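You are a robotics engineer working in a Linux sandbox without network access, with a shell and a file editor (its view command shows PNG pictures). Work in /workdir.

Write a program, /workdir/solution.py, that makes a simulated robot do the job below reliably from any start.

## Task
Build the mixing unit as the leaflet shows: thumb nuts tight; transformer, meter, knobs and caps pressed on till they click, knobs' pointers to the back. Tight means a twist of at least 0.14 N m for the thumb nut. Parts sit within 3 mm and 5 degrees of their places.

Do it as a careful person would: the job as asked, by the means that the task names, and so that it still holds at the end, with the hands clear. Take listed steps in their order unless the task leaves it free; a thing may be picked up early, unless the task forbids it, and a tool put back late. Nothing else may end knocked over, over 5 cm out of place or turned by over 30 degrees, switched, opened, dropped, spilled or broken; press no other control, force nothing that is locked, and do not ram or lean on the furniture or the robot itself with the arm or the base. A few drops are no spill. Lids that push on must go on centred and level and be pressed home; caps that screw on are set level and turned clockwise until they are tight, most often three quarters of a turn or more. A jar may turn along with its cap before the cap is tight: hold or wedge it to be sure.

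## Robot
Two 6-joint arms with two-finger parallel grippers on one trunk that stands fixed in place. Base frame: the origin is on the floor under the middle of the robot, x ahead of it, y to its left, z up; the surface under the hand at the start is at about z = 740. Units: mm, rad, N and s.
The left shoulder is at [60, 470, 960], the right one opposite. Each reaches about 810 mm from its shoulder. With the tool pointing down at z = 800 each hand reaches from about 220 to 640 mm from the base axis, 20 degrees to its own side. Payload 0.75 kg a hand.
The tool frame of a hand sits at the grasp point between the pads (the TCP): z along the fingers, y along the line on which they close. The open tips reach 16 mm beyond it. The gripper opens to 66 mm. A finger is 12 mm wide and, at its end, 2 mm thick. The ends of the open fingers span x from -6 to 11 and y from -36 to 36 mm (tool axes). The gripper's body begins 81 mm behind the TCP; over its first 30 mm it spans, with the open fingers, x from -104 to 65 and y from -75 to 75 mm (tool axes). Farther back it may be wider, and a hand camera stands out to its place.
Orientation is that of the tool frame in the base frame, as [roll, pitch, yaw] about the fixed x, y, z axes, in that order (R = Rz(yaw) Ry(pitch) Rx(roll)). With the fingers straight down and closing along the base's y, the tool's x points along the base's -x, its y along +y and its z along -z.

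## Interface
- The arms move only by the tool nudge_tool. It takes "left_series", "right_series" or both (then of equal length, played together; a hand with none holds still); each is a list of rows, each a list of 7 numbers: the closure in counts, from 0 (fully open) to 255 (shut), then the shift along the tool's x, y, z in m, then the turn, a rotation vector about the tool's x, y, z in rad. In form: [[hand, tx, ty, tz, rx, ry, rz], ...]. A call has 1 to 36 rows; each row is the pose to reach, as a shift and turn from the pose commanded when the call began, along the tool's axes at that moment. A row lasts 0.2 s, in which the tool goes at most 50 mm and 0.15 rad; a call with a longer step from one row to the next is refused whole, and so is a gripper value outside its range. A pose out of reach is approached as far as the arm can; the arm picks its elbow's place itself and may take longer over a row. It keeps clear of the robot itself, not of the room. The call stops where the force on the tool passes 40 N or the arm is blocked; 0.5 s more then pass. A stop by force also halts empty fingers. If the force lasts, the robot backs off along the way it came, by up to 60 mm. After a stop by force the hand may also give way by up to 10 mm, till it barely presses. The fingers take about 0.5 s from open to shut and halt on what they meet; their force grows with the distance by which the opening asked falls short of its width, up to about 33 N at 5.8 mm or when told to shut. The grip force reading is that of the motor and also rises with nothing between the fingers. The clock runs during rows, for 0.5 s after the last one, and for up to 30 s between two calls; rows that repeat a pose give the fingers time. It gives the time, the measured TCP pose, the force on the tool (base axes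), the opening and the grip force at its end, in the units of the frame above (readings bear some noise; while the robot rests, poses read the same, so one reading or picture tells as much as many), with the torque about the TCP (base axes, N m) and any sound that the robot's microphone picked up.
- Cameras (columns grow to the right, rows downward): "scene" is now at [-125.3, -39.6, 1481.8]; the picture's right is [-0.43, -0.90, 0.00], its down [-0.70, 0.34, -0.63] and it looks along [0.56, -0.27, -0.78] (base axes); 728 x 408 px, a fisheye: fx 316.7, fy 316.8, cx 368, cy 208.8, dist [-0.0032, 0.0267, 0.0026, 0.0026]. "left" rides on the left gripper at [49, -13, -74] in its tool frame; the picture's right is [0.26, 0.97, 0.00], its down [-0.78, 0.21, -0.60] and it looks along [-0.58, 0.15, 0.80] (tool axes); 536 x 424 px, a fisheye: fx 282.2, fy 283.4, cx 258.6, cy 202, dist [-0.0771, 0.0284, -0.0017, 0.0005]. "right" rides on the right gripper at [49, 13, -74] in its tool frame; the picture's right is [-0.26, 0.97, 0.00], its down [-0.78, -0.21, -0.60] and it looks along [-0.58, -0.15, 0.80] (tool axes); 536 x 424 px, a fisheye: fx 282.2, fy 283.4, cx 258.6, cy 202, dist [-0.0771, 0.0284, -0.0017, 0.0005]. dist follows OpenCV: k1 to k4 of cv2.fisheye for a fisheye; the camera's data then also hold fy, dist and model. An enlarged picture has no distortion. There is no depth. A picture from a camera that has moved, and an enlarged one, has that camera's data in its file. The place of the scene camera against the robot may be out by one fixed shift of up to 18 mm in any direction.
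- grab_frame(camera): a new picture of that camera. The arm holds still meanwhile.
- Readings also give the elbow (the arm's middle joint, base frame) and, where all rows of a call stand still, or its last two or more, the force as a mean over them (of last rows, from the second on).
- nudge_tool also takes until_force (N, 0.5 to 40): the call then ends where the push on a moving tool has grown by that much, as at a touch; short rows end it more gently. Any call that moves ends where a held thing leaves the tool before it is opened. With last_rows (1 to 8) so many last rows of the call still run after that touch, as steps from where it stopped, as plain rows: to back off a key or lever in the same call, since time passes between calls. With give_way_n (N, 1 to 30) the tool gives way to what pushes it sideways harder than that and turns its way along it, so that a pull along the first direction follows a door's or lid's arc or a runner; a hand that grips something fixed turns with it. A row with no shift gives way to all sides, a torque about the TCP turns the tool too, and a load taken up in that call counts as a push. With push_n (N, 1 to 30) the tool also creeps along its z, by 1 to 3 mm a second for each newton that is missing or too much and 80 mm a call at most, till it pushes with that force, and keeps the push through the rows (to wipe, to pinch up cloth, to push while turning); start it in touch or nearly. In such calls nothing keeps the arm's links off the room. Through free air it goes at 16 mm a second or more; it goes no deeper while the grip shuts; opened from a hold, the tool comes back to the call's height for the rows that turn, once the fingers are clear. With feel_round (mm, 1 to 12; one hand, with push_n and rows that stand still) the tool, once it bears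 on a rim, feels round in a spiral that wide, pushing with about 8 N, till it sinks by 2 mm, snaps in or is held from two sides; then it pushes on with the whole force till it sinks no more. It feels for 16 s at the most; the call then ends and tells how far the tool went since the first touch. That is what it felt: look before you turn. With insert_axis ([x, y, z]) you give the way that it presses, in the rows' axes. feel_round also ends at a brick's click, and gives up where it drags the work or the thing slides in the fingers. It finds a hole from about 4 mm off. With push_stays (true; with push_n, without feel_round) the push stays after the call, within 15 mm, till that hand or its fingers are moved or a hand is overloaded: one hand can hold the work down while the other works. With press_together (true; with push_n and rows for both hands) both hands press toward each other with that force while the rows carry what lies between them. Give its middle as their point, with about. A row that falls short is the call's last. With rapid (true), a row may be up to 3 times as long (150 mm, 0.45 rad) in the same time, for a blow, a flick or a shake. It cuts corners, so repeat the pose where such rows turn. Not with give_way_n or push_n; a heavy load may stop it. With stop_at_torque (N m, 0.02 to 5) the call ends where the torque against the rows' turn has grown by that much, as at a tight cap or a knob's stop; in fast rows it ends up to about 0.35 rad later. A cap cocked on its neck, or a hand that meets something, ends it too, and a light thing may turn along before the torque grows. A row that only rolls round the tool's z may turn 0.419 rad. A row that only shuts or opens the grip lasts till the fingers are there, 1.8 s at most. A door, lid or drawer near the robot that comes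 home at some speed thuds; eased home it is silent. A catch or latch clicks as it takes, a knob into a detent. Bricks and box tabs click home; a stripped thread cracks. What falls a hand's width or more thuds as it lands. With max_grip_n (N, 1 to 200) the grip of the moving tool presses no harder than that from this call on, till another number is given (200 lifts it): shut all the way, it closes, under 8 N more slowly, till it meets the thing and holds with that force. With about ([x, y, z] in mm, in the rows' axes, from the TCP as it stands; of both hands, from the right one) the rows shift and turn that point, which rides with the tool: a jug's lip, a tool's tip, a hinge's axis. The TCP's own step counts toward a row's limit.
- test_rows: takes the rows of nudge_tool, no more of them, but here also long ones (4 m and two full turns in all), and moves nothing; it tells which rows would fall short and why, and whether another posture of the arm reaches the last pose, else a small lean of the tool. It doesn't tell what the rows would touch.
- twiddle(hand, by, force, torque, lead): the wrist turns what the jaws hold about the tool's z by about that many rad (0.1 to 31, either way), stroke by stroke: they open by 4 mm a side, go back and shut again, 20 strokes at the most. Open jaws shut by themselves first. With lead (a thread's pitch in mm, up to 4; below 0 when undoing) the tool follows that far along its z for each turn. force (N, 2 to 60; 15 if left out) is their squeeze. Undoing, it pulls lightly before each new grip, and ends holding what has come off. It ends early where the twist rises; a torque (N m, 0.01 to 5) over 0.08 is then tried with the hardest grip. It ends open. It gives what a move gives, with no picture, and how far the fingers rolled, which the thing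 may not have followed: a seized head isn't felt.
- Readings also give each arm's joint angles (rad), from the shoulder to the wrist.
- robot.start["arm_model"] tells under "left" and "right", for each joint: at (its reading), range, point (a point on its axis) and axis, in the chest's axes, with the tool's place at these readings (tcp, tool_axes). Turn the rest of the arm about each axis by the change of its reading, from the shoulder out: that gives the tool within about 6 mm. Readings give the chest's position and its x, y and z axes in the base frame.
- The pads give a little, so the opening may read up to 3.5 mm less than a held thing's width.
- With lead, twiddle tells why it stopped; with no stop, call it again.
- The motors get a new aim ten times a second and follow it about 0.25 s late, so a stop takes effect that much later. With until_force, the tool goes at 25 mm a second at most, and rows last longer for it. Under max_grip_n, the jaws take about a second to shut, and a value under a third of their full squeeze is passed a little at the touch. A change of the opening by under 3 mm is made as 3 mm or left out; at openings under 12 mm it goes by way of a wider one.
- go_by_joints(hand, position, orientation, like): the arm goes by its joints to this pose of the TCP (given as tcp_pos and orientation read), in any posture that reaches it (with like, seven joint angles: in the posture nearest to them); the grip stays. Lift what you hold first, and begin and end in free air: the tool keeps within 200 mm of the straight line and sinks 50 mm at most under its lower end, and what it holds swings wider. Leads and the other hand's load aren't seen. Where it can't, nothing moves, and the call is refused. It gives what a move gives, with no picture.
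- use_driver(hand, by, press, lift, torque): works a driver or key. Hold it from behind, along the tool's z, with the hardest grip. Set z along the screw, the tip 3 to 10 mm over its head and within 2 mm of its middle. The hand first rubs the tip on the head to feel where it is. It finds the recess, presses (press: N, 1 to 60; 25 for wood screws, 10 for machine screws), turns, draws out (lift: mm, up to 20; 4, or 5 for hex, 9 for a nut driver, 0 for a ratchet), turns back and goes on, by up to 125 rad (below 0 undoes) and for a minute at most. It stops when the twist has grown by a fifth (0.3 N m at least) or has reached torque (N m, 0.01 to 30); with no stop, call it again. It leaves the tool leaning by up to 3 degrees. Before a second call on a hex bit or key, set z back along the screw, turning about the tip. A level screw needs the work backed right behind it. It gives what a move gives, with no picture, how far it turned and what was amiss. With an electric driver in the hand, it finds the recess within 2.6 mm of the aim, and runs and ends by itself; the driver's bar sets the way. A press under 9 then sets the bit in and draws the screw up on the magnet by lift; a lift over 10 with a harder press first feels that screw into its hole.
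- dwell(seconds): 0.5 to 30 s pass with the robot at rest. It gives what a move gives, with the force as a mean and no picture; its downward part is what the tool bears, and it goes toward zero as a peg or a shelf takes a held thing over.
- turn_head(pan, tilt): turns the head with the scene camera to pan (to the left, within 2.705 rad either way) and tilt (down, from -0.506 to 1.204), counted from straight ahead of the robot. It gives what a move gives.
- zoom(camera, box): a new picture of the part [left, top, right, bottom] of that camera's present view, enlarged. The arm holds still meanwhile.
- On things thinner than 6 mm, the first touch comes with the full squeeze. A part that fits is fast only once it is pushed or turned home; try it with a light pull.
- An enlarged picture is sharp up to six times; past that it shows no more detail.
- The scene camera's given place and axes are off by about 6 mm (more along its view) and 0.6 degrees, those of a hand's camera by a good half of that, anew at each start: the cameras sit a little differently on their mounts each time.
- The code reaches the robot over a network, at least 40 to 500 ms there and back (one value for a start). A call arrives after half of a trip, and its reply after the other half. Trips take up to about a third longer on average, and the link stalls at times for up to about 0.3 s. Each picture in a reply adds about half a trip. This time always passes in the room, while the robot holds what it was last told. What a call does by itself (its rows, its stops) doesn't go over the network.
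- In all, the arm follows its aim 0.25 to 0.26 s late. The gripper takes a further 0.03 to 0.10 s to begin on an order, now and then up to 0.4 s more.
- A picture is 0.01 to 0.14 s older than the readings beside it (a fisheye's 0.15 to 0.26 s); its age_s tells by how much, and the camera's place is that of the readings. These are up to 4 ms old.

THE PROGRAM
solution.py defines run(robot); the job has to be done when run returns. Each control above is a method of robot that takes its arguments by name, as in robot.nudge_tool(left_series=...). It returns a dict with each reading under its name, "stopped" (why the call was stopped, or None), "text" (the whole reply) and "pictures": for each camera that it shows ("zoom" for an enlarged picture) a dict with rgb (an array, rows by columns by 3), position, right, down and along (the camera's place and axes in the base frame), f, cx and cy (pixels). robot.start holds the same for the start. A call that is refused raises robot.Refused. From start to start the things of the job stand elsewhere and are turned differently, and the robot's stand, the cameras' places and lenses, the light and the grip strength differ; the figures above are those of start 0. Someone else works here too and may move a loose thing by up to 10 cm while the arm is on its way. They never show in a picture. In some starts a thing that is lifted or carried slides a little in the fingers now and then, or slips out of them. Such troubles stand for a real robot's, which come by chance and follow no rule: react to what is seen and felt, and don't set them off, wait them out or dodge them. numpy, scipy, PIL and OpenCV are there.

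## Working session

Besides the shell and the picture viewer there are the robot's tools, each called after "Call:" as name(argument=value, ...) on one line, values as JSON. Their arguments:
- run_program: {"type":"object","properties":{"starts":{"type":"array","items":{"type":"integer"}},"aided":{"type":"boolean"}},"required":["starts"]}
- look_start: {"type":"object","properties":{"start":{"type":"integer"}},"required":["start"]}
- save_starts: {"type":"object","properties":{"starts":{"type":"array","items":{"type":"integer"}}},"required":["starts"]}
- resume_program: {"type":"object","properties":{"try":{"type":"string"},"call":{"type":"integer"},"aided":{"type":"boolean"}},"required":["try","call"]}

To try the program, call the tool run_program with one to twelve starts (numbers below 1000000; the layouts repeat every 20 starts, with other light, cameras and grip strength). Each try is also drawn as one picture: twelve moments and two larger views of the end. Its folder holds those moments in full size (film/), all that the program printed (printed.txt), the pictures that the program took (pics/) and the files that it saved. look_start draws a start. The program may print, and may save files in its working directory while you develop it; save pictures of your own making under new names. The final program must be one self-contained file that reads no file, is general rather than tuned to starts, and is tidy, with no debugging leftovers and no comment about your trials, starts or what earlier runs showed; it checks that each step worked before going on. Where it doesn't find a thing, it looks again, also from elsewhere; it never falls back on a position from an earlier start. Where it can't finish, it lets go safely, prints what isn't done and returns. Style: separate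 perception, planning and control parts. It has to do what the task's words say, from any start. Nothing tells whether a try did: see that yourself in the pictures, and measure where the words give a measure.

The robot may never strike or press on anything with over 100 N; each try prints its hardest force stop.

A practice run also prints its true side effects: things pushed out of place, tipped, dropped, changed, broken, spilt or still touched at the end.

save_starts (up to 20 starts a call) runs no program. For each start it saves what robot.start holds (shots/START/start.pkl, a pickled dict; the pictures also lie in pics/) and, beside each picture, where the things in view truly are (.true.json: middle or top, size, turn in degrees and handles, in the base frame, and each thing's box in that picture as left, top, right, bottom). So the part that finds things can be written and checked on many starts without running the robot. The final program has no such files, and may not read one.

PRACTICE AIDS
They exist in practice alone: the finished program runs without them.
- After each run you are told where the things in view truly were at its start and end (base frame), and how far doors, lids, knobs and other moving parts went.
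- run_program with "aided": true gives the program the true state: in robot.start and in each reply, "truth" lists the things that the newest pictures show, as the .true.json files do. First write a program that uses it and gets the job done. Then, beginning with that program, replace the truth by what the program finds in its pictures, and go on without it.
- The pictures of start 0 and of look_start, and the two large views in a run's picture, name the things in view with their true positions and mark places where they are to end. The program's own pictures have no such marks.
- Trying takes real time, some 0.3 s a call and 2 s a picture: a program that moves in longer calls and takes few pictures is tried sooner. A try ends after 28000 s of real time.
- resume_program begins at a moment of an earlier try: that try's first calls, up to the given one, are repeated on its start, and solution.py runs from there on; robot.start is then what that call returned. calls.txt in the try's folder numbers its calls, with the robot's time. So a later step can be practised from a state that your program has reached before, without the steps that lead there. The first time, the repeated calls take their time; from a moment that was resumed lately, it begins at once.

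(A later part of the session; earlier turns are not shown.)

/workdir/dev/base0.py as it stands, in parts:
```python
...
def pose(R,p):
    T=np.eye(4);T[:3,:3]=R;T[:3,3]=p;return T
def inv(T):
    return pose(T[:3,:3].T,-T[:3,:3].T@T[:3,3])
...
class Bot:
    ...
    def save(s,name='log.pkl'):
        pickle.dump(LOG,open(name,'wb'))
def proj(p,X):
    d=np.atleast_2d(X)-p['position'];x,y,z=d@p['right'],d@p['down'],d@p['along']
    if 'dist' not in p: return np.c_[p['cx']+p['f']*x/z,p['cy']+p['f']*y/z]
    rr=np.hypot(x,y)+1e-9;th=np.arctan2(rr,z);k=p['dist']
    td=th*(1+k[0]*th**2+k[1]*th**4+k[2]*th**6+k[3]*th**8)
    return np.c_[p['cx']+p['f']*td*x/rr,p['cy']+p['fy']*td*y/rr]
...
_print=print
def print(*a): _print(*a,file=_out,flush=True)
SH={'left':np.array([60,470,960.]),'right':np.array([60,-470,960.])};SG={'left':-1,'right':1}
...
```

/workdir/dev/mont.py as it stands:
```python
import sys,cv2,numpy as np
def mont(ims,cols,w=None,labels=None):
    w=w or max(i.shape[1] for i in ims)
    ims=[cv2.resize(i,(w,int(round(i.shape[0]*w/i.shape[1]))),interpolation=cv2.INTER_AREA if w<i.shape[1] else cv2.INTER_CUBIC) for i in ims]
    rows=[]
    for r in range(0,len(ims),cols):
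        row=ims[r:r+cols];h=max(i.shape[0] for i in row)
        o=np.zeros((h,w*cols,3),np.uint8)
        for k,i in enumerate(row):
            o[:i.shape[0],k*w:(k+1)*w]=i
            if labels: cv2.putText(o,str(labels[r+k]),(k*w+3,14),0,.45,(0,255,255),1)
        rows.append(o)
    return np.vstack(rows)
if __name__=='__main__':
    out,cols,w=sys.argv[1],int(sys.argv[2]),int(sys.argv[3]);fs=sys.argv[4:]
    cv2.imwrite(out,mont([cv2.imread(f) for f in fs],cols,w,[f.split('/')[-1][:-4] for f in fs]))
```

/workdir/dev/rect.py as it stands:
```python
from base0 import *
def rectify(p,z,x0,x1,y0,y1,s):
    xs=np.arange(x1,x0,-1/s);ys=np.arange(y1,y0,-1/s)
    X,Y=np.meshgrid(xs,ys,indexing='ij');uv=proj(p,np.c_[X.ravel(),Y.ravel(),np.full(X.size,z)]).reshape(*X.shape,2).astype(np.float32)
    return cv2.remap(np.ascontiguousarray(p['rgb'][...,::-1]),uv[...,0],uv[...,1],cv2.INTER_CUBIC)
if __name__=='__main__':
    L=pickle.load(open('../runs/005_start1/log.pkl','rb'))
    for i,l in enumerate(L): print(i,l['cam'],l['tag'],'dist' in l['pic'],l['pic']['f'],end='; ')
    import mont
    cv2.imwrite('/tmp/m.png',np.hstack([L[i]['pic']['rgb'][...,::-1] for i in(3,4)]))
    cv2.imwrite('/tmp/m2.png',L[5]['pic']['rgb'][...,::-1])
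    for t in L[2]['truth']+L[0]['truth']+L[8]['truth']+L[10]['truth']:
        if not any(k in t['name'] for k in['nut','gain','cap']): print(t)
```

View /tmp/m.png

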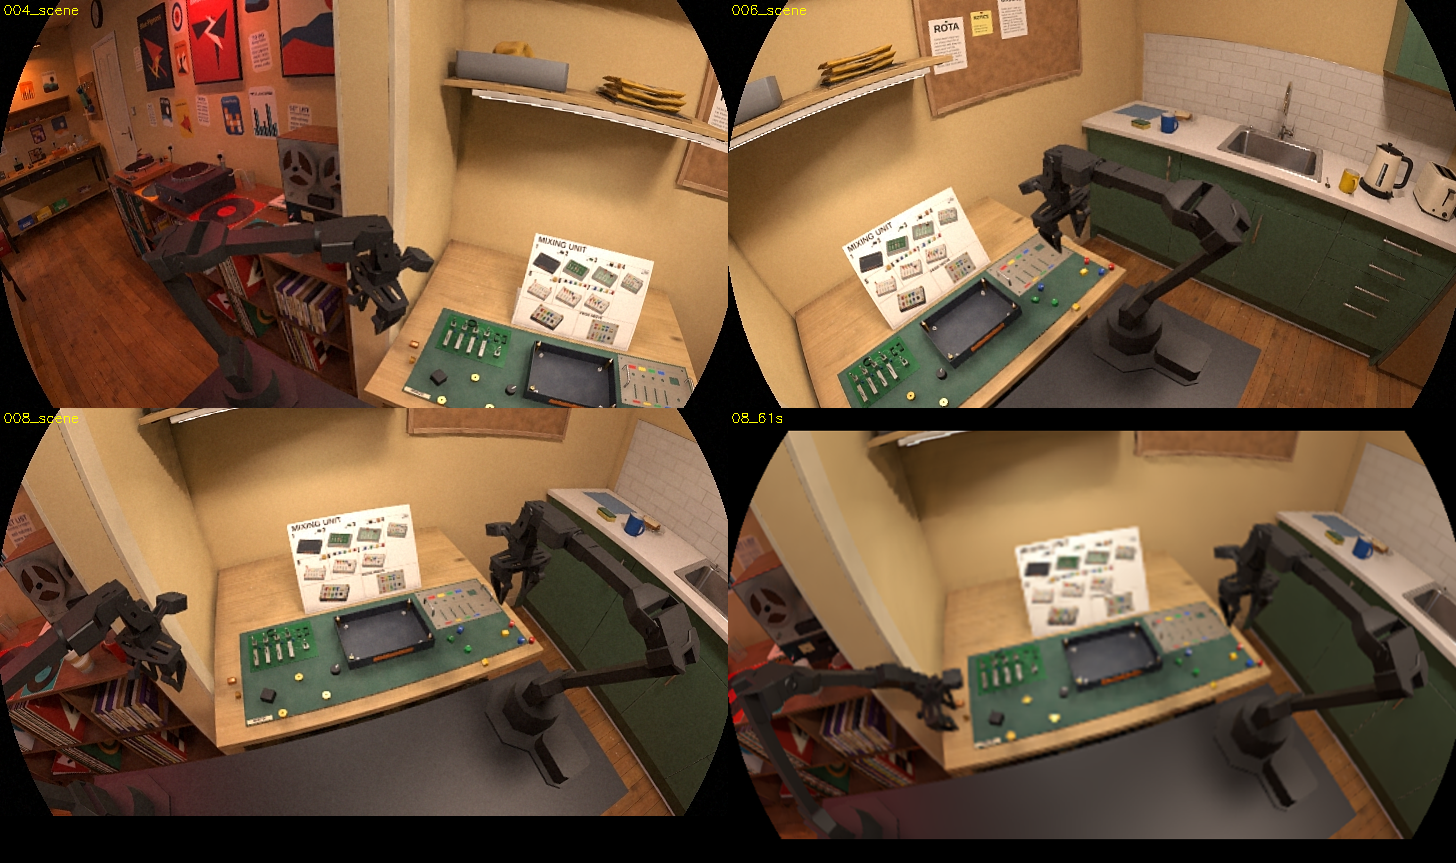

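View /tmp/m2.png

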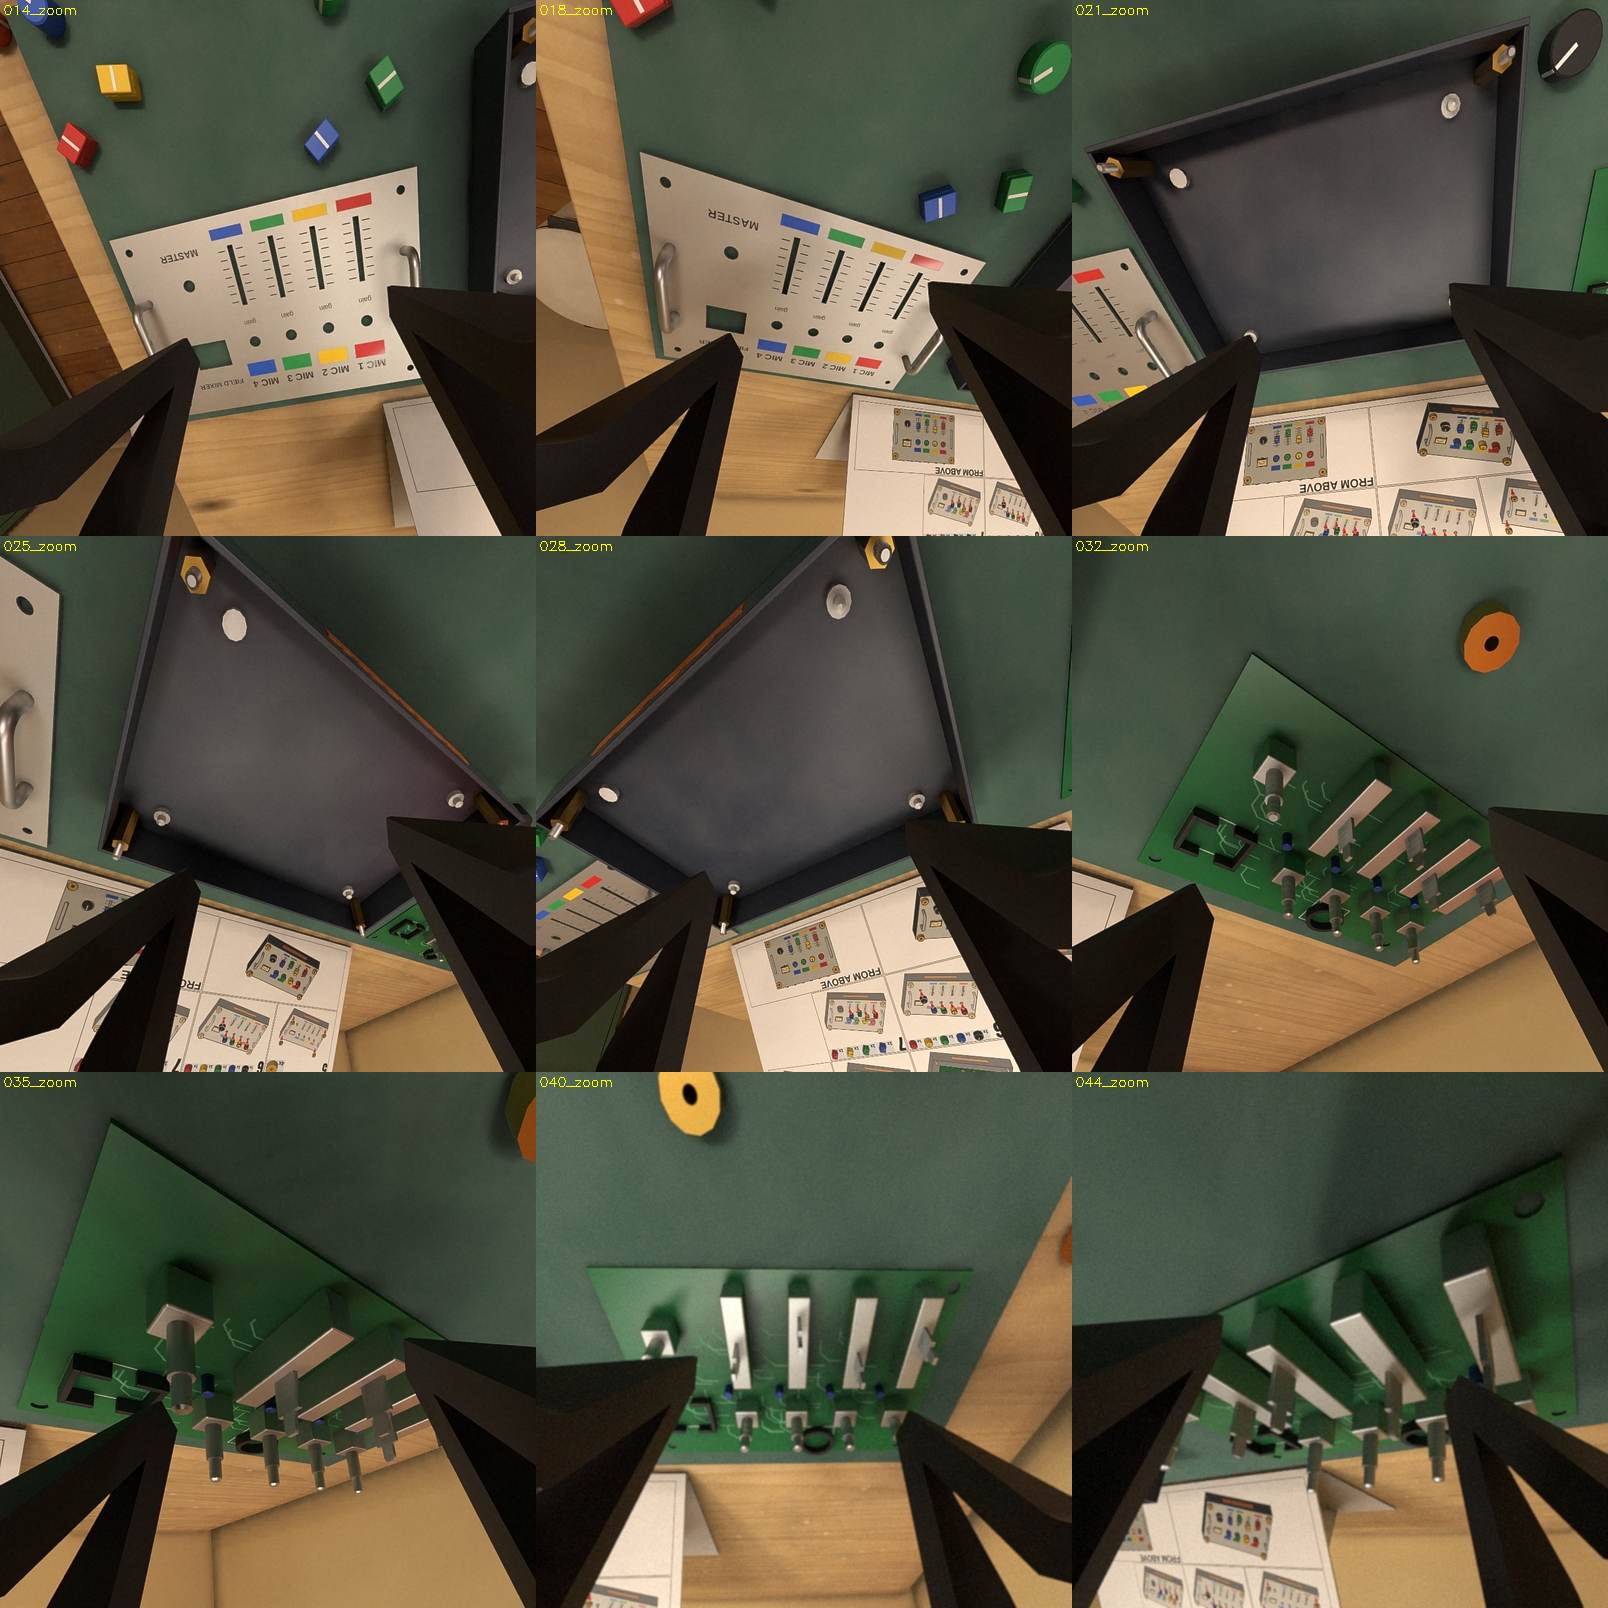

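```bash
cd /workdir/dev; rm -f /tmp/m*.png; sed -i 's/^def print(\*a): _print(\*a,file=_out,flush=True)/def print(*a,**k): _print(*a,file=_out,flush=True,**k)/' base0.py; python3 rect.py
```

```text
0 scene room True 316.7; 1 scene room True 316.7; 2 scene room True 316.7; 3 scene s False 2446.6; 4 scene s False 2382.2; 5 scene s False 2421.2; 6 right panel True 282.2; 7 right panel False 307.9; 8 right panel True 282.2; 9 right panel False 303.1; 10 right case True 282.2; 11 right case False 306.0; 12 right case True 282.2; 13 right case False 305.1; 14 right case True 282.2; 15 right case False 307.8; 16 right board True 282.2; 17 right board False 450.8; 18 right board True 282.2; 19 right board False 371.8; 20 left board True 282.2; 21 left board False 332.6; 22 left board True 282.2; 23 left board False 370.1; 24 left meter True 282.2; 25 left meter False 993.5; 26 left meter True 282.2; 27 left meter False 1000.7; 28 left meter True 282.2; 29 left meter False 965.8; 30 left nut True 282.2; 31 left nut False 1314.8; 32 left nut True 282.2; 33 left nut False 1363.3; 34 left trafo True 282.2; 35 left trafo False 1146.4; 36 left nut True 282.2; 37 left nut False 1333.8; 38 right knob True 282.2; 39 right knob False 1346.8; 40 right knob True 282.2; 41 right knob False 1350.0; 42 right knob True 282.2; 43 right knob False 1332.2; 44 right cap True 282.2; 45 right cap False 1404.7; {'name': 'circuit board', 'centre': [534.0, 57.0, 771.0], 'size': [210.0, 150.0, 47.0], 'yaw': -90.0, 'tilt': 0, 'foot_top_z': [748.0, 795.0]}
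{'name': 'mixing unit panel', 'centre': [529.0, -548.0, 766.0], 'size': [260.0, 180.0, 38.0], 'yaw': -90.0, 'tilt': 0, 'foot_top_z': [748.0, 785.0], 'handles': [[529.0, -431.0, 780.0], [529.0, -665.0, 780.0]]}
{'name': 'copper transformer', 'centre': [443.0, 221.0, 751.0], 'size': [22.0, 22.0, 24.0], 'yaw': 2.0, 'tilt': 90, 'foot_top_z': [736.0, 766.0]}
{'name': 'level meter', 'centre': [358.0, 116.0, 760.0], 'size': [32.0, 24.0, 34.0], 'yaw': 151.0, 'tilt': 90, 'foot_top_z': [748.0, 772.0]}
{'name': 'circuit board', 'centre': [534.0, 57.0, 771.0], 'size': [210.0, 150.0, 47.0], 'yaw': -90.0, 'tilt': 0, 'foot_top_z': [748.0, 795.0]}
{'name': 'mixing unit panel', 'centre': [529.0, -548.0, 766.0], 'size': [260.0, 180.0, 38.0], 'yaw': -90.0, 'tilt': 0, 'foot_top_z': [748.0, 785.0], 'handles': [[529.0, -431.0, 780.0], [529.0, -665.0, 780.0]]}
{'name': 'copper transformer', 'centre': [443.0, 221.0, 751.0], 'size': [22.0, 22.0, 24.0], 'yaw': 2.0, 'tilt': 90, 'foot_top_z': [736.0, 766.0]}
{'name': 'level meter', 'centre': [358.0, 116.0, 760.0], 'size': [32.0, 24.0, 34.0], 'yaw': 151.0, 'tilt': 90, 'foot_top_z': [748.0, 772.0]}
{'name': 'circuit board', 'centre': [534.0, 57.0, 771.0], 'size': [210.0, 150.0, 47.0], 'yaw': -90.0, 'tilt': 0, 'foot_top_z': [748.0, 795.0]}
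{'name': 'mixing unit panel', 'centre': [529.0, -548.0, 766.0], 'size': [260.0, 180.0, 38.0], 'yaw': -90.0, 'tilt': 0, 'foot_top_z': [748.0, 785.0], 'handles': [[529.0, -431.0, 780.0], [529.0, -665.0, 780.0]]}
{'name': 'copper transformer', 'centre': [443.0, 221.0, 751.0], 'size': [22.0, 22.0, 24.0], 'yaw': 2.0, 'tilt': 90, 'foot_top_z': [736.0, 766.0]}
{'name': 'level meter', 'centre': [358.0, 116.0, 760.0], 'size': [32.0, 24.0, 34.0], 'yaw': 151.0, 'tilt': 90, 'foot_top_z': [748.0, 772.0]}
{'name': 'circuit board', 'centre': [534.0, 57.0, 771.0], 'size': [210.0, 150.0, 47.0], 'yaw': -90.0, 'tilt': 0, 'foot_top_z': [748.0, 795.0]}
{'name': 'mixing unit panel', 'centre': [529.0, -548.0, 766.0], 'size': [260.0, 180.0, 38.0], 'yaw': -90.0, 'tilt': 0, 'foot_top_z': [748.0, 785.0], 'handles': [[529.0, -431.0, 780.0], [529.0, -665.0, 780.0]]}
{'name': 'copper transformer', 'centre': [443.0, 221.0, 751.0], 'size': [22.0, 22.0, 24.0], 'yaw': 2.0, 'tilt': 90, 'foot_top_z': [736.0, 766.0]}
{'name': 'level meter', 'centre': [358.0, 116.0, 760.0], 'size': [32.0, 24.0, 34.0], 'yaw': 151.0, 'tilt': 90, 'foot_top_z': [748.0, 772.0]}
{'name': 'master knob', 'centre': [391.0, -81.0, 756.0], 'size': [28.0, 28.0, 17.0], 'yaw': -141.0, 'tilt': 0, 'foot_top_z': [748.0, 765.0]}
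```

View /tmp/m.png

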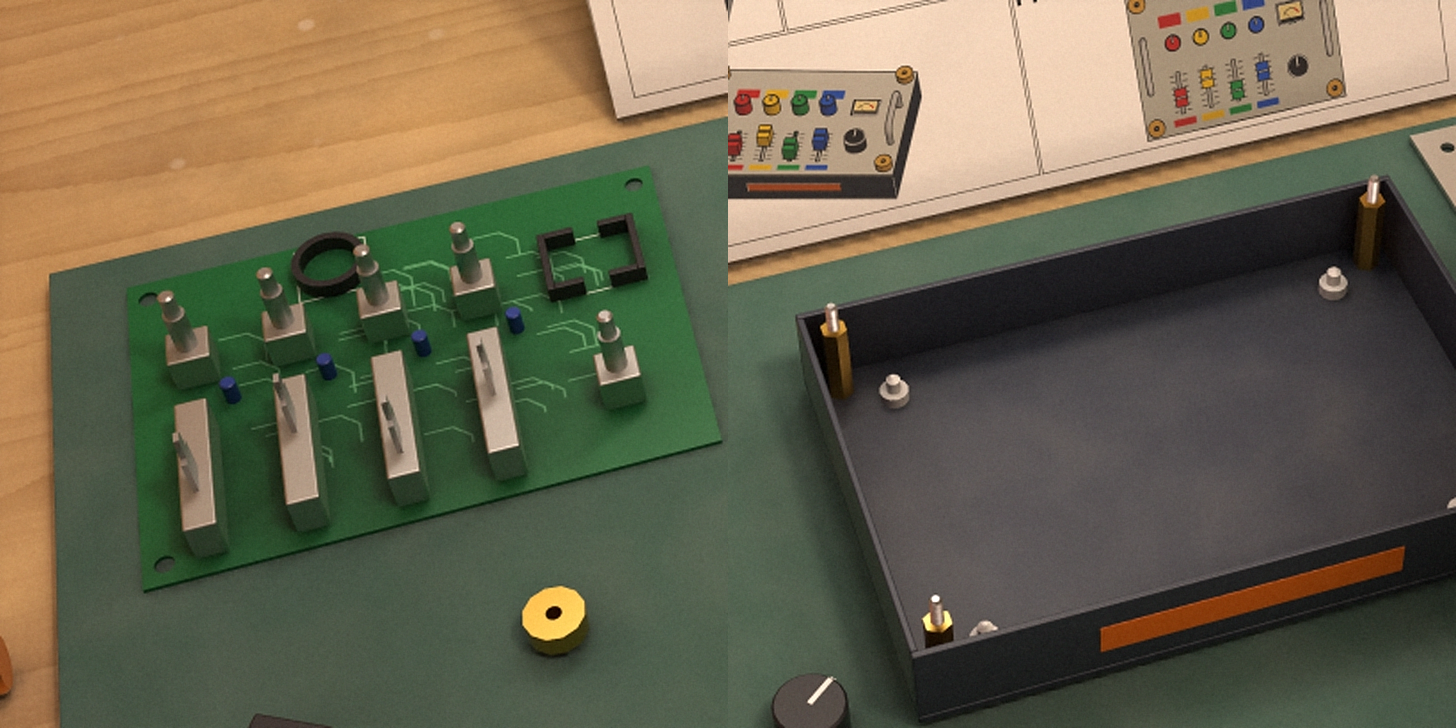

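View /tmp/m2.png

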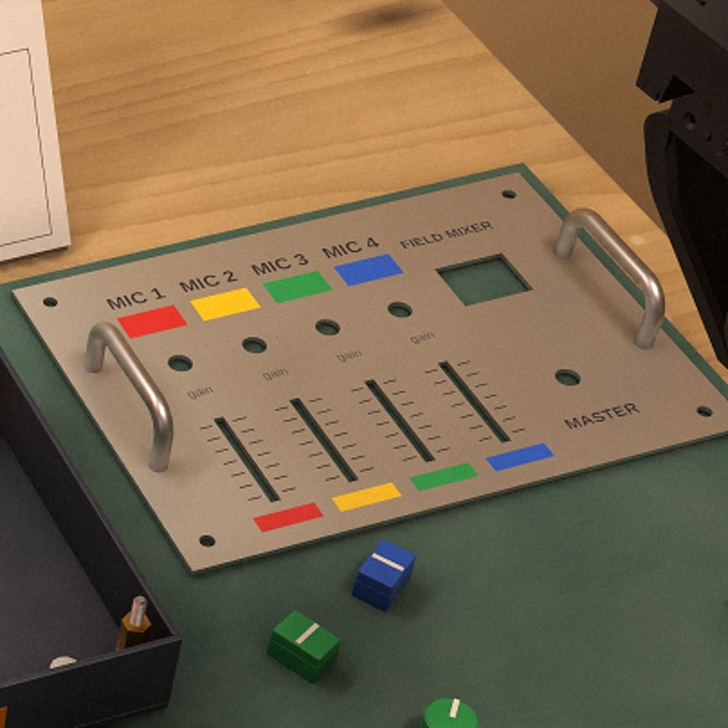

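```bash
cd /workdir/dev; cat > g1.py <<'EOF'
from rect import *
from scipy.optimize import least_squares
L=pickle.load(open('../runs/005_start1/log.pkl','rb'))
def camof(p): return pose(np.c_[p['right'],p['down'],p['along']],p['position'])
def withcam(p,T):
    q=dict(p);q['right'],q['down'],q['along']=T[:3,0],T[:3,1],T[:3,2];q['position']=T[:3,3];return q
def dT(v): return pose(Rot.from_rotvec(v[3:]).as_matrix(),v[:3])
def pnp(items,w=.02):
    T0=camof(items[0][0])
    def f(v): return np.r_[np.concatenate([(proj(withcam(p,T0@dT(v)),np.array(X,float))-np.array(uv)).ravel() for p,X,uv in items]),w*v[:3]]
    r=least_squares(f,np.zeros(6),x_scale=[1,1,1,.003,.003,.003]);print('pnp',r.x[:3],np.degrees(r.x[3:]),np.abs(r.fun).max());return T0@dT(r.x)
def ray(p,uv):
    uv=np.atleast_2d(uv).astype(float);a=(uv[:,0]-p['cx'])/p['f'];b=(uv[:,1]-p['cy'])/p.get('fy',p['f']);c=np.ones(len(a))
    if 'dist' in p:
        td=np.hypot(a,b);th=td.copy();k=p['dist']
        for _ in range(20): th=td/(1+k[0]*th**2+k[1]*th**4+k[2]*th**6+k[3]*th**8)
        a,b,c=a/td*np.sin(th),b/td*np.sin(th),np.cos(th)
    return a[:,None]*p['right']+b[:,None]*p['down']+c[:,None]*p['along']
def onz(p,uv,z):
    d=ray(p,uv);return p['position']+d*((z-p['position'][2])/d[:,2])[:,None]
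def height(p,uv,xy):
    d=ray(p,uv)[0];t=(np.array(xy)-p['position'][:2])@d[:2]/(d[:2]@d[:2]);return p['position']+t*d
if __name__=='__main__':
    pb,pc,pp=[L[i]['pic'] for i in(3,4,5)]
    B=np.array([534,57,749.6]);P=np.array([529,-548,750.5])
    T=pnp([(pb,B+[[75,105,0],[75,-105,0],[-75,-105,0],[-75,105,0]],[[127,288],[649,167],[721,439],[144,588]]),(pp,P+[[90,130,0],[-90,130,0]],[[12,290],[193,572]])])
    pb,pc,pp=[withcam(p,T) for p in(pb,pc,pp)]
    print('panel');print(onz(pp,[[50,301],[207,541],[509,194],[704,411],[180,362],[254,345],[328,327],[399,309],[567,377],[435,269],[504,253],[533,289],[465,306],[219,418],[276,501],[443,362],[506,441],[118,321],[176,305],[187,322],[127,338],[254,519],[315,502],[322,515],[262,532],[94,368],[158,466],[524,163]],750.5)-P)
    print('board');print(onz(pb,[[149,299],[633,184],[164,563],[50,273]],749.6)-B)
    C=np.array([0,0,0])
    print('case');print(onz(pc,[[920-728,720]],748))
    im=rectify(pp,750.5,529-100,529+100,-548-140,-548+140,4)
    ib=rectify(pb,749.6,534-100,534+100,57-115,57+115,4)
    cv2.imwrite('/tmp/r1.png',np.hstack([im,ib]))
    np.save('Tscene.npy',T)
EOF
python3 g1.py
```

```text
pnp [ 3.16 14.81  3.63] [ 0.35 -0.63  1.18] 2.010585450523081
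panel
[[  78.3   116.63   -0.  ]
 [ -76.97  116.92    0.  ]
 [  77.5  -116.64    0.  ]
 [ -76.73 -116.25    0.  ]
 [  23.04   79.64   -0.  ]
 [  22.42   44.15    0.  ]
 [  22.38    7.9     0.  ]
 [  22.78  -27.59    0.  ]
 [ -39.68  -73.34   -0.  ]
 [  41.54  -56.62    0.  ]
 [  41.15  -91.81    0.  ]
 [  15.22  -90.73    0.  ]
 [  15.03  -56.18    0.  ]
 [ -14.05   79.63    0.  ]
 [ -65.8    79.93    0.  ]
 [ -14.04  -28.05    0.  ]
 [ -65.54  -27.68    0.  ]
 [  56.17   93.64    0.  ]
 [  57.47   64.62   -0.  ]
 [  45.61   65.08    0.  ]
 [  44.68   94.72    0.  ]
 [ -72.06   93.23    0.  ]
 [ -71.47   65.09    0.  ]
 [ -78.97   65.96    0.  ]
 [ -79.64   93.56    0.  ]
 [  31.71  116.64    0.  ]
 [ -31.75  116.81    0.  ]
 [  95.48 -135.71    0.  ]]
board
[[ 66.24  97.18   0.  ]
 [ 66.42 -96.46   0.  ]
 [-65.78  97.17   0.  ]
 [ 93.41 134.64   0.  ]]
case
[[ 381.46 -119.6   748.  ]]
```

View /tmp/r1.png

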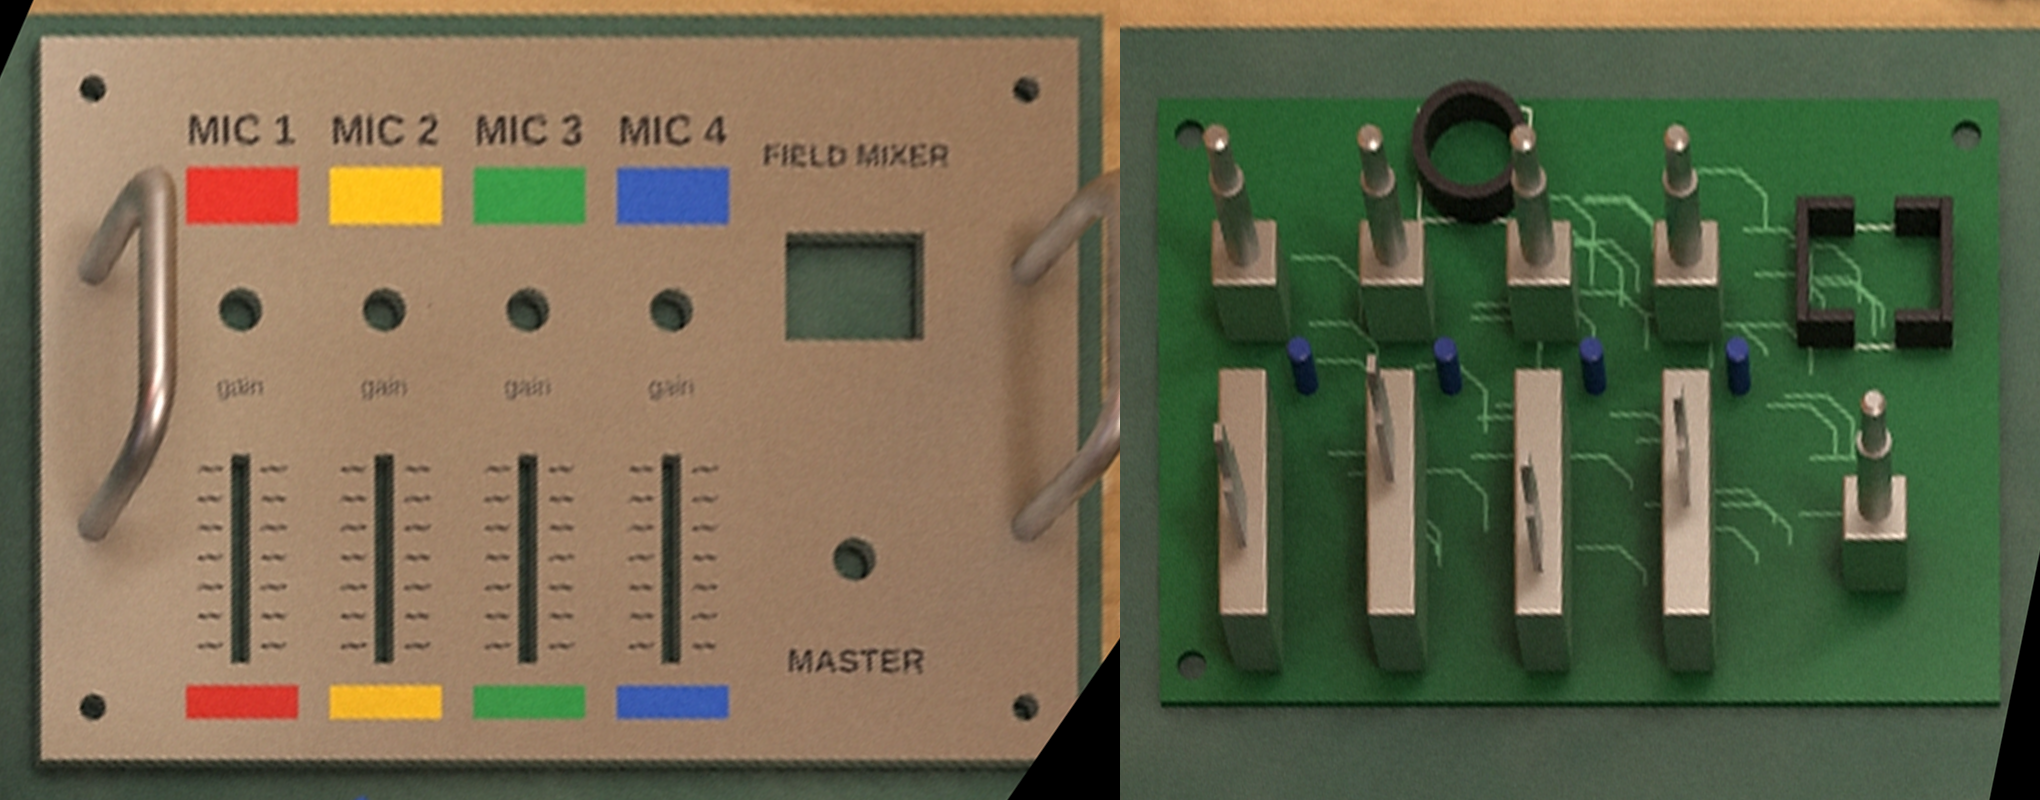

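```bash
cd /workdir/dev; cat > g2.py <<'EOF'
from g1 import *
import mont,json
ims=[];fs=[]
for s in range(20):
    d=pickle.load(open(f'../shots/{s}/start.pkl','rb'))
    t=[t for c in['scene','left','right'] for t in json.load(open(f'../shots/{s}/pics/000_{c}.true.json'))['things'] if t['name']=='circuit board'][0]['centre']
    mx,my=t[0]-75,t[1]-305
    ims.append(rectify(d['pictures']['scene'],748,mx-240,mx+220,my-520,my+560,.37))
    row=[]
    for h in['left','right']:
        p=d['pictures'][h];M=pose(Rot.from_euler('xyz',d[h+'_orientation']).as_matrix(),d[h+'_tcp_pos'])
        C=inv(M)@camof(p);row+=[C[:3,3].round(1),round(p['f'],1),p['cx'],p['cy'],p['rgb'].shape[:2]]
    if s<6:print(s,*row,d['pictures']['scene']['f'],d['pictures']['scene']['dist'],p['dist'])
    if s<8: fs.append(d['pictures']['right']['rgb'][60:260,100:420,::-1])
cv2.imwrite('/tmp/r2.png',np.vstack([mont.mont(ims,4,400,list(range(20))),mont.mont(fs,4,400)]))
EOF
python3 g2.py
```

```text
0 [ 48.2 -12.7 -73.8] 282.2 258.6 202.0 (424, 536) [ 47.6  13.1 -73.4] 282.2 258.6 202.0 (424, 536) 316.7 [-0.    0.03  0.    0.  ] [-0.08  0.03 -0.    0.  ]
1 [ 48.1 -12.1 -74. ] 282.2 258.6 202.0 (424, 536) [ 47.9  13.6 -73.4] 282.2 258.6 202.0 (424, 536) 316.7 [-0.    0.03  0.    0.  ] [-0.08  0.03 -0.    0.  ]
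2 [ 48.3 -12.  -74.3] 282.2 258.6 202.0 (424, 536) [ 48.1  13.6 -73.4] 282.2 258.6 202.0 (424, 536) 316.7 [-0.    0.03  0.    0.  ] [-0.08  0.03 -0.    0.  ]
3 [ 49.4 -13.3 -74. ] 282.2 258.6 202.0 (424, 536) [ 49.5  12.9 -73.4] 282.2 258.6 202.0 (424, 536) 316.7 [-0.    0.03  0.    0.  ] [-0.08  0.03 -0.    0.  ]
4 [ 49.  -12.3 -73.9] 282.2 258.6 202.0 (424, 536) [ 48.7  13.7 -73.7] 282.2 258.6 202.0 (424, 536) 316.7 [-0.    0.03  0.    0.  ] [-0.08  0.03 -0.    0.  ]
5 [ 47.7 -12.7 -74.2] 282.2 258.6 202.0 (424, 536) [ 47.6  12.5 -73.6] 282.2 258.6 202.0 (424, 536) 316.7 [-0.    0.03  0.    0.  ] [-0.08  0.03 -0.    0.  ]
```

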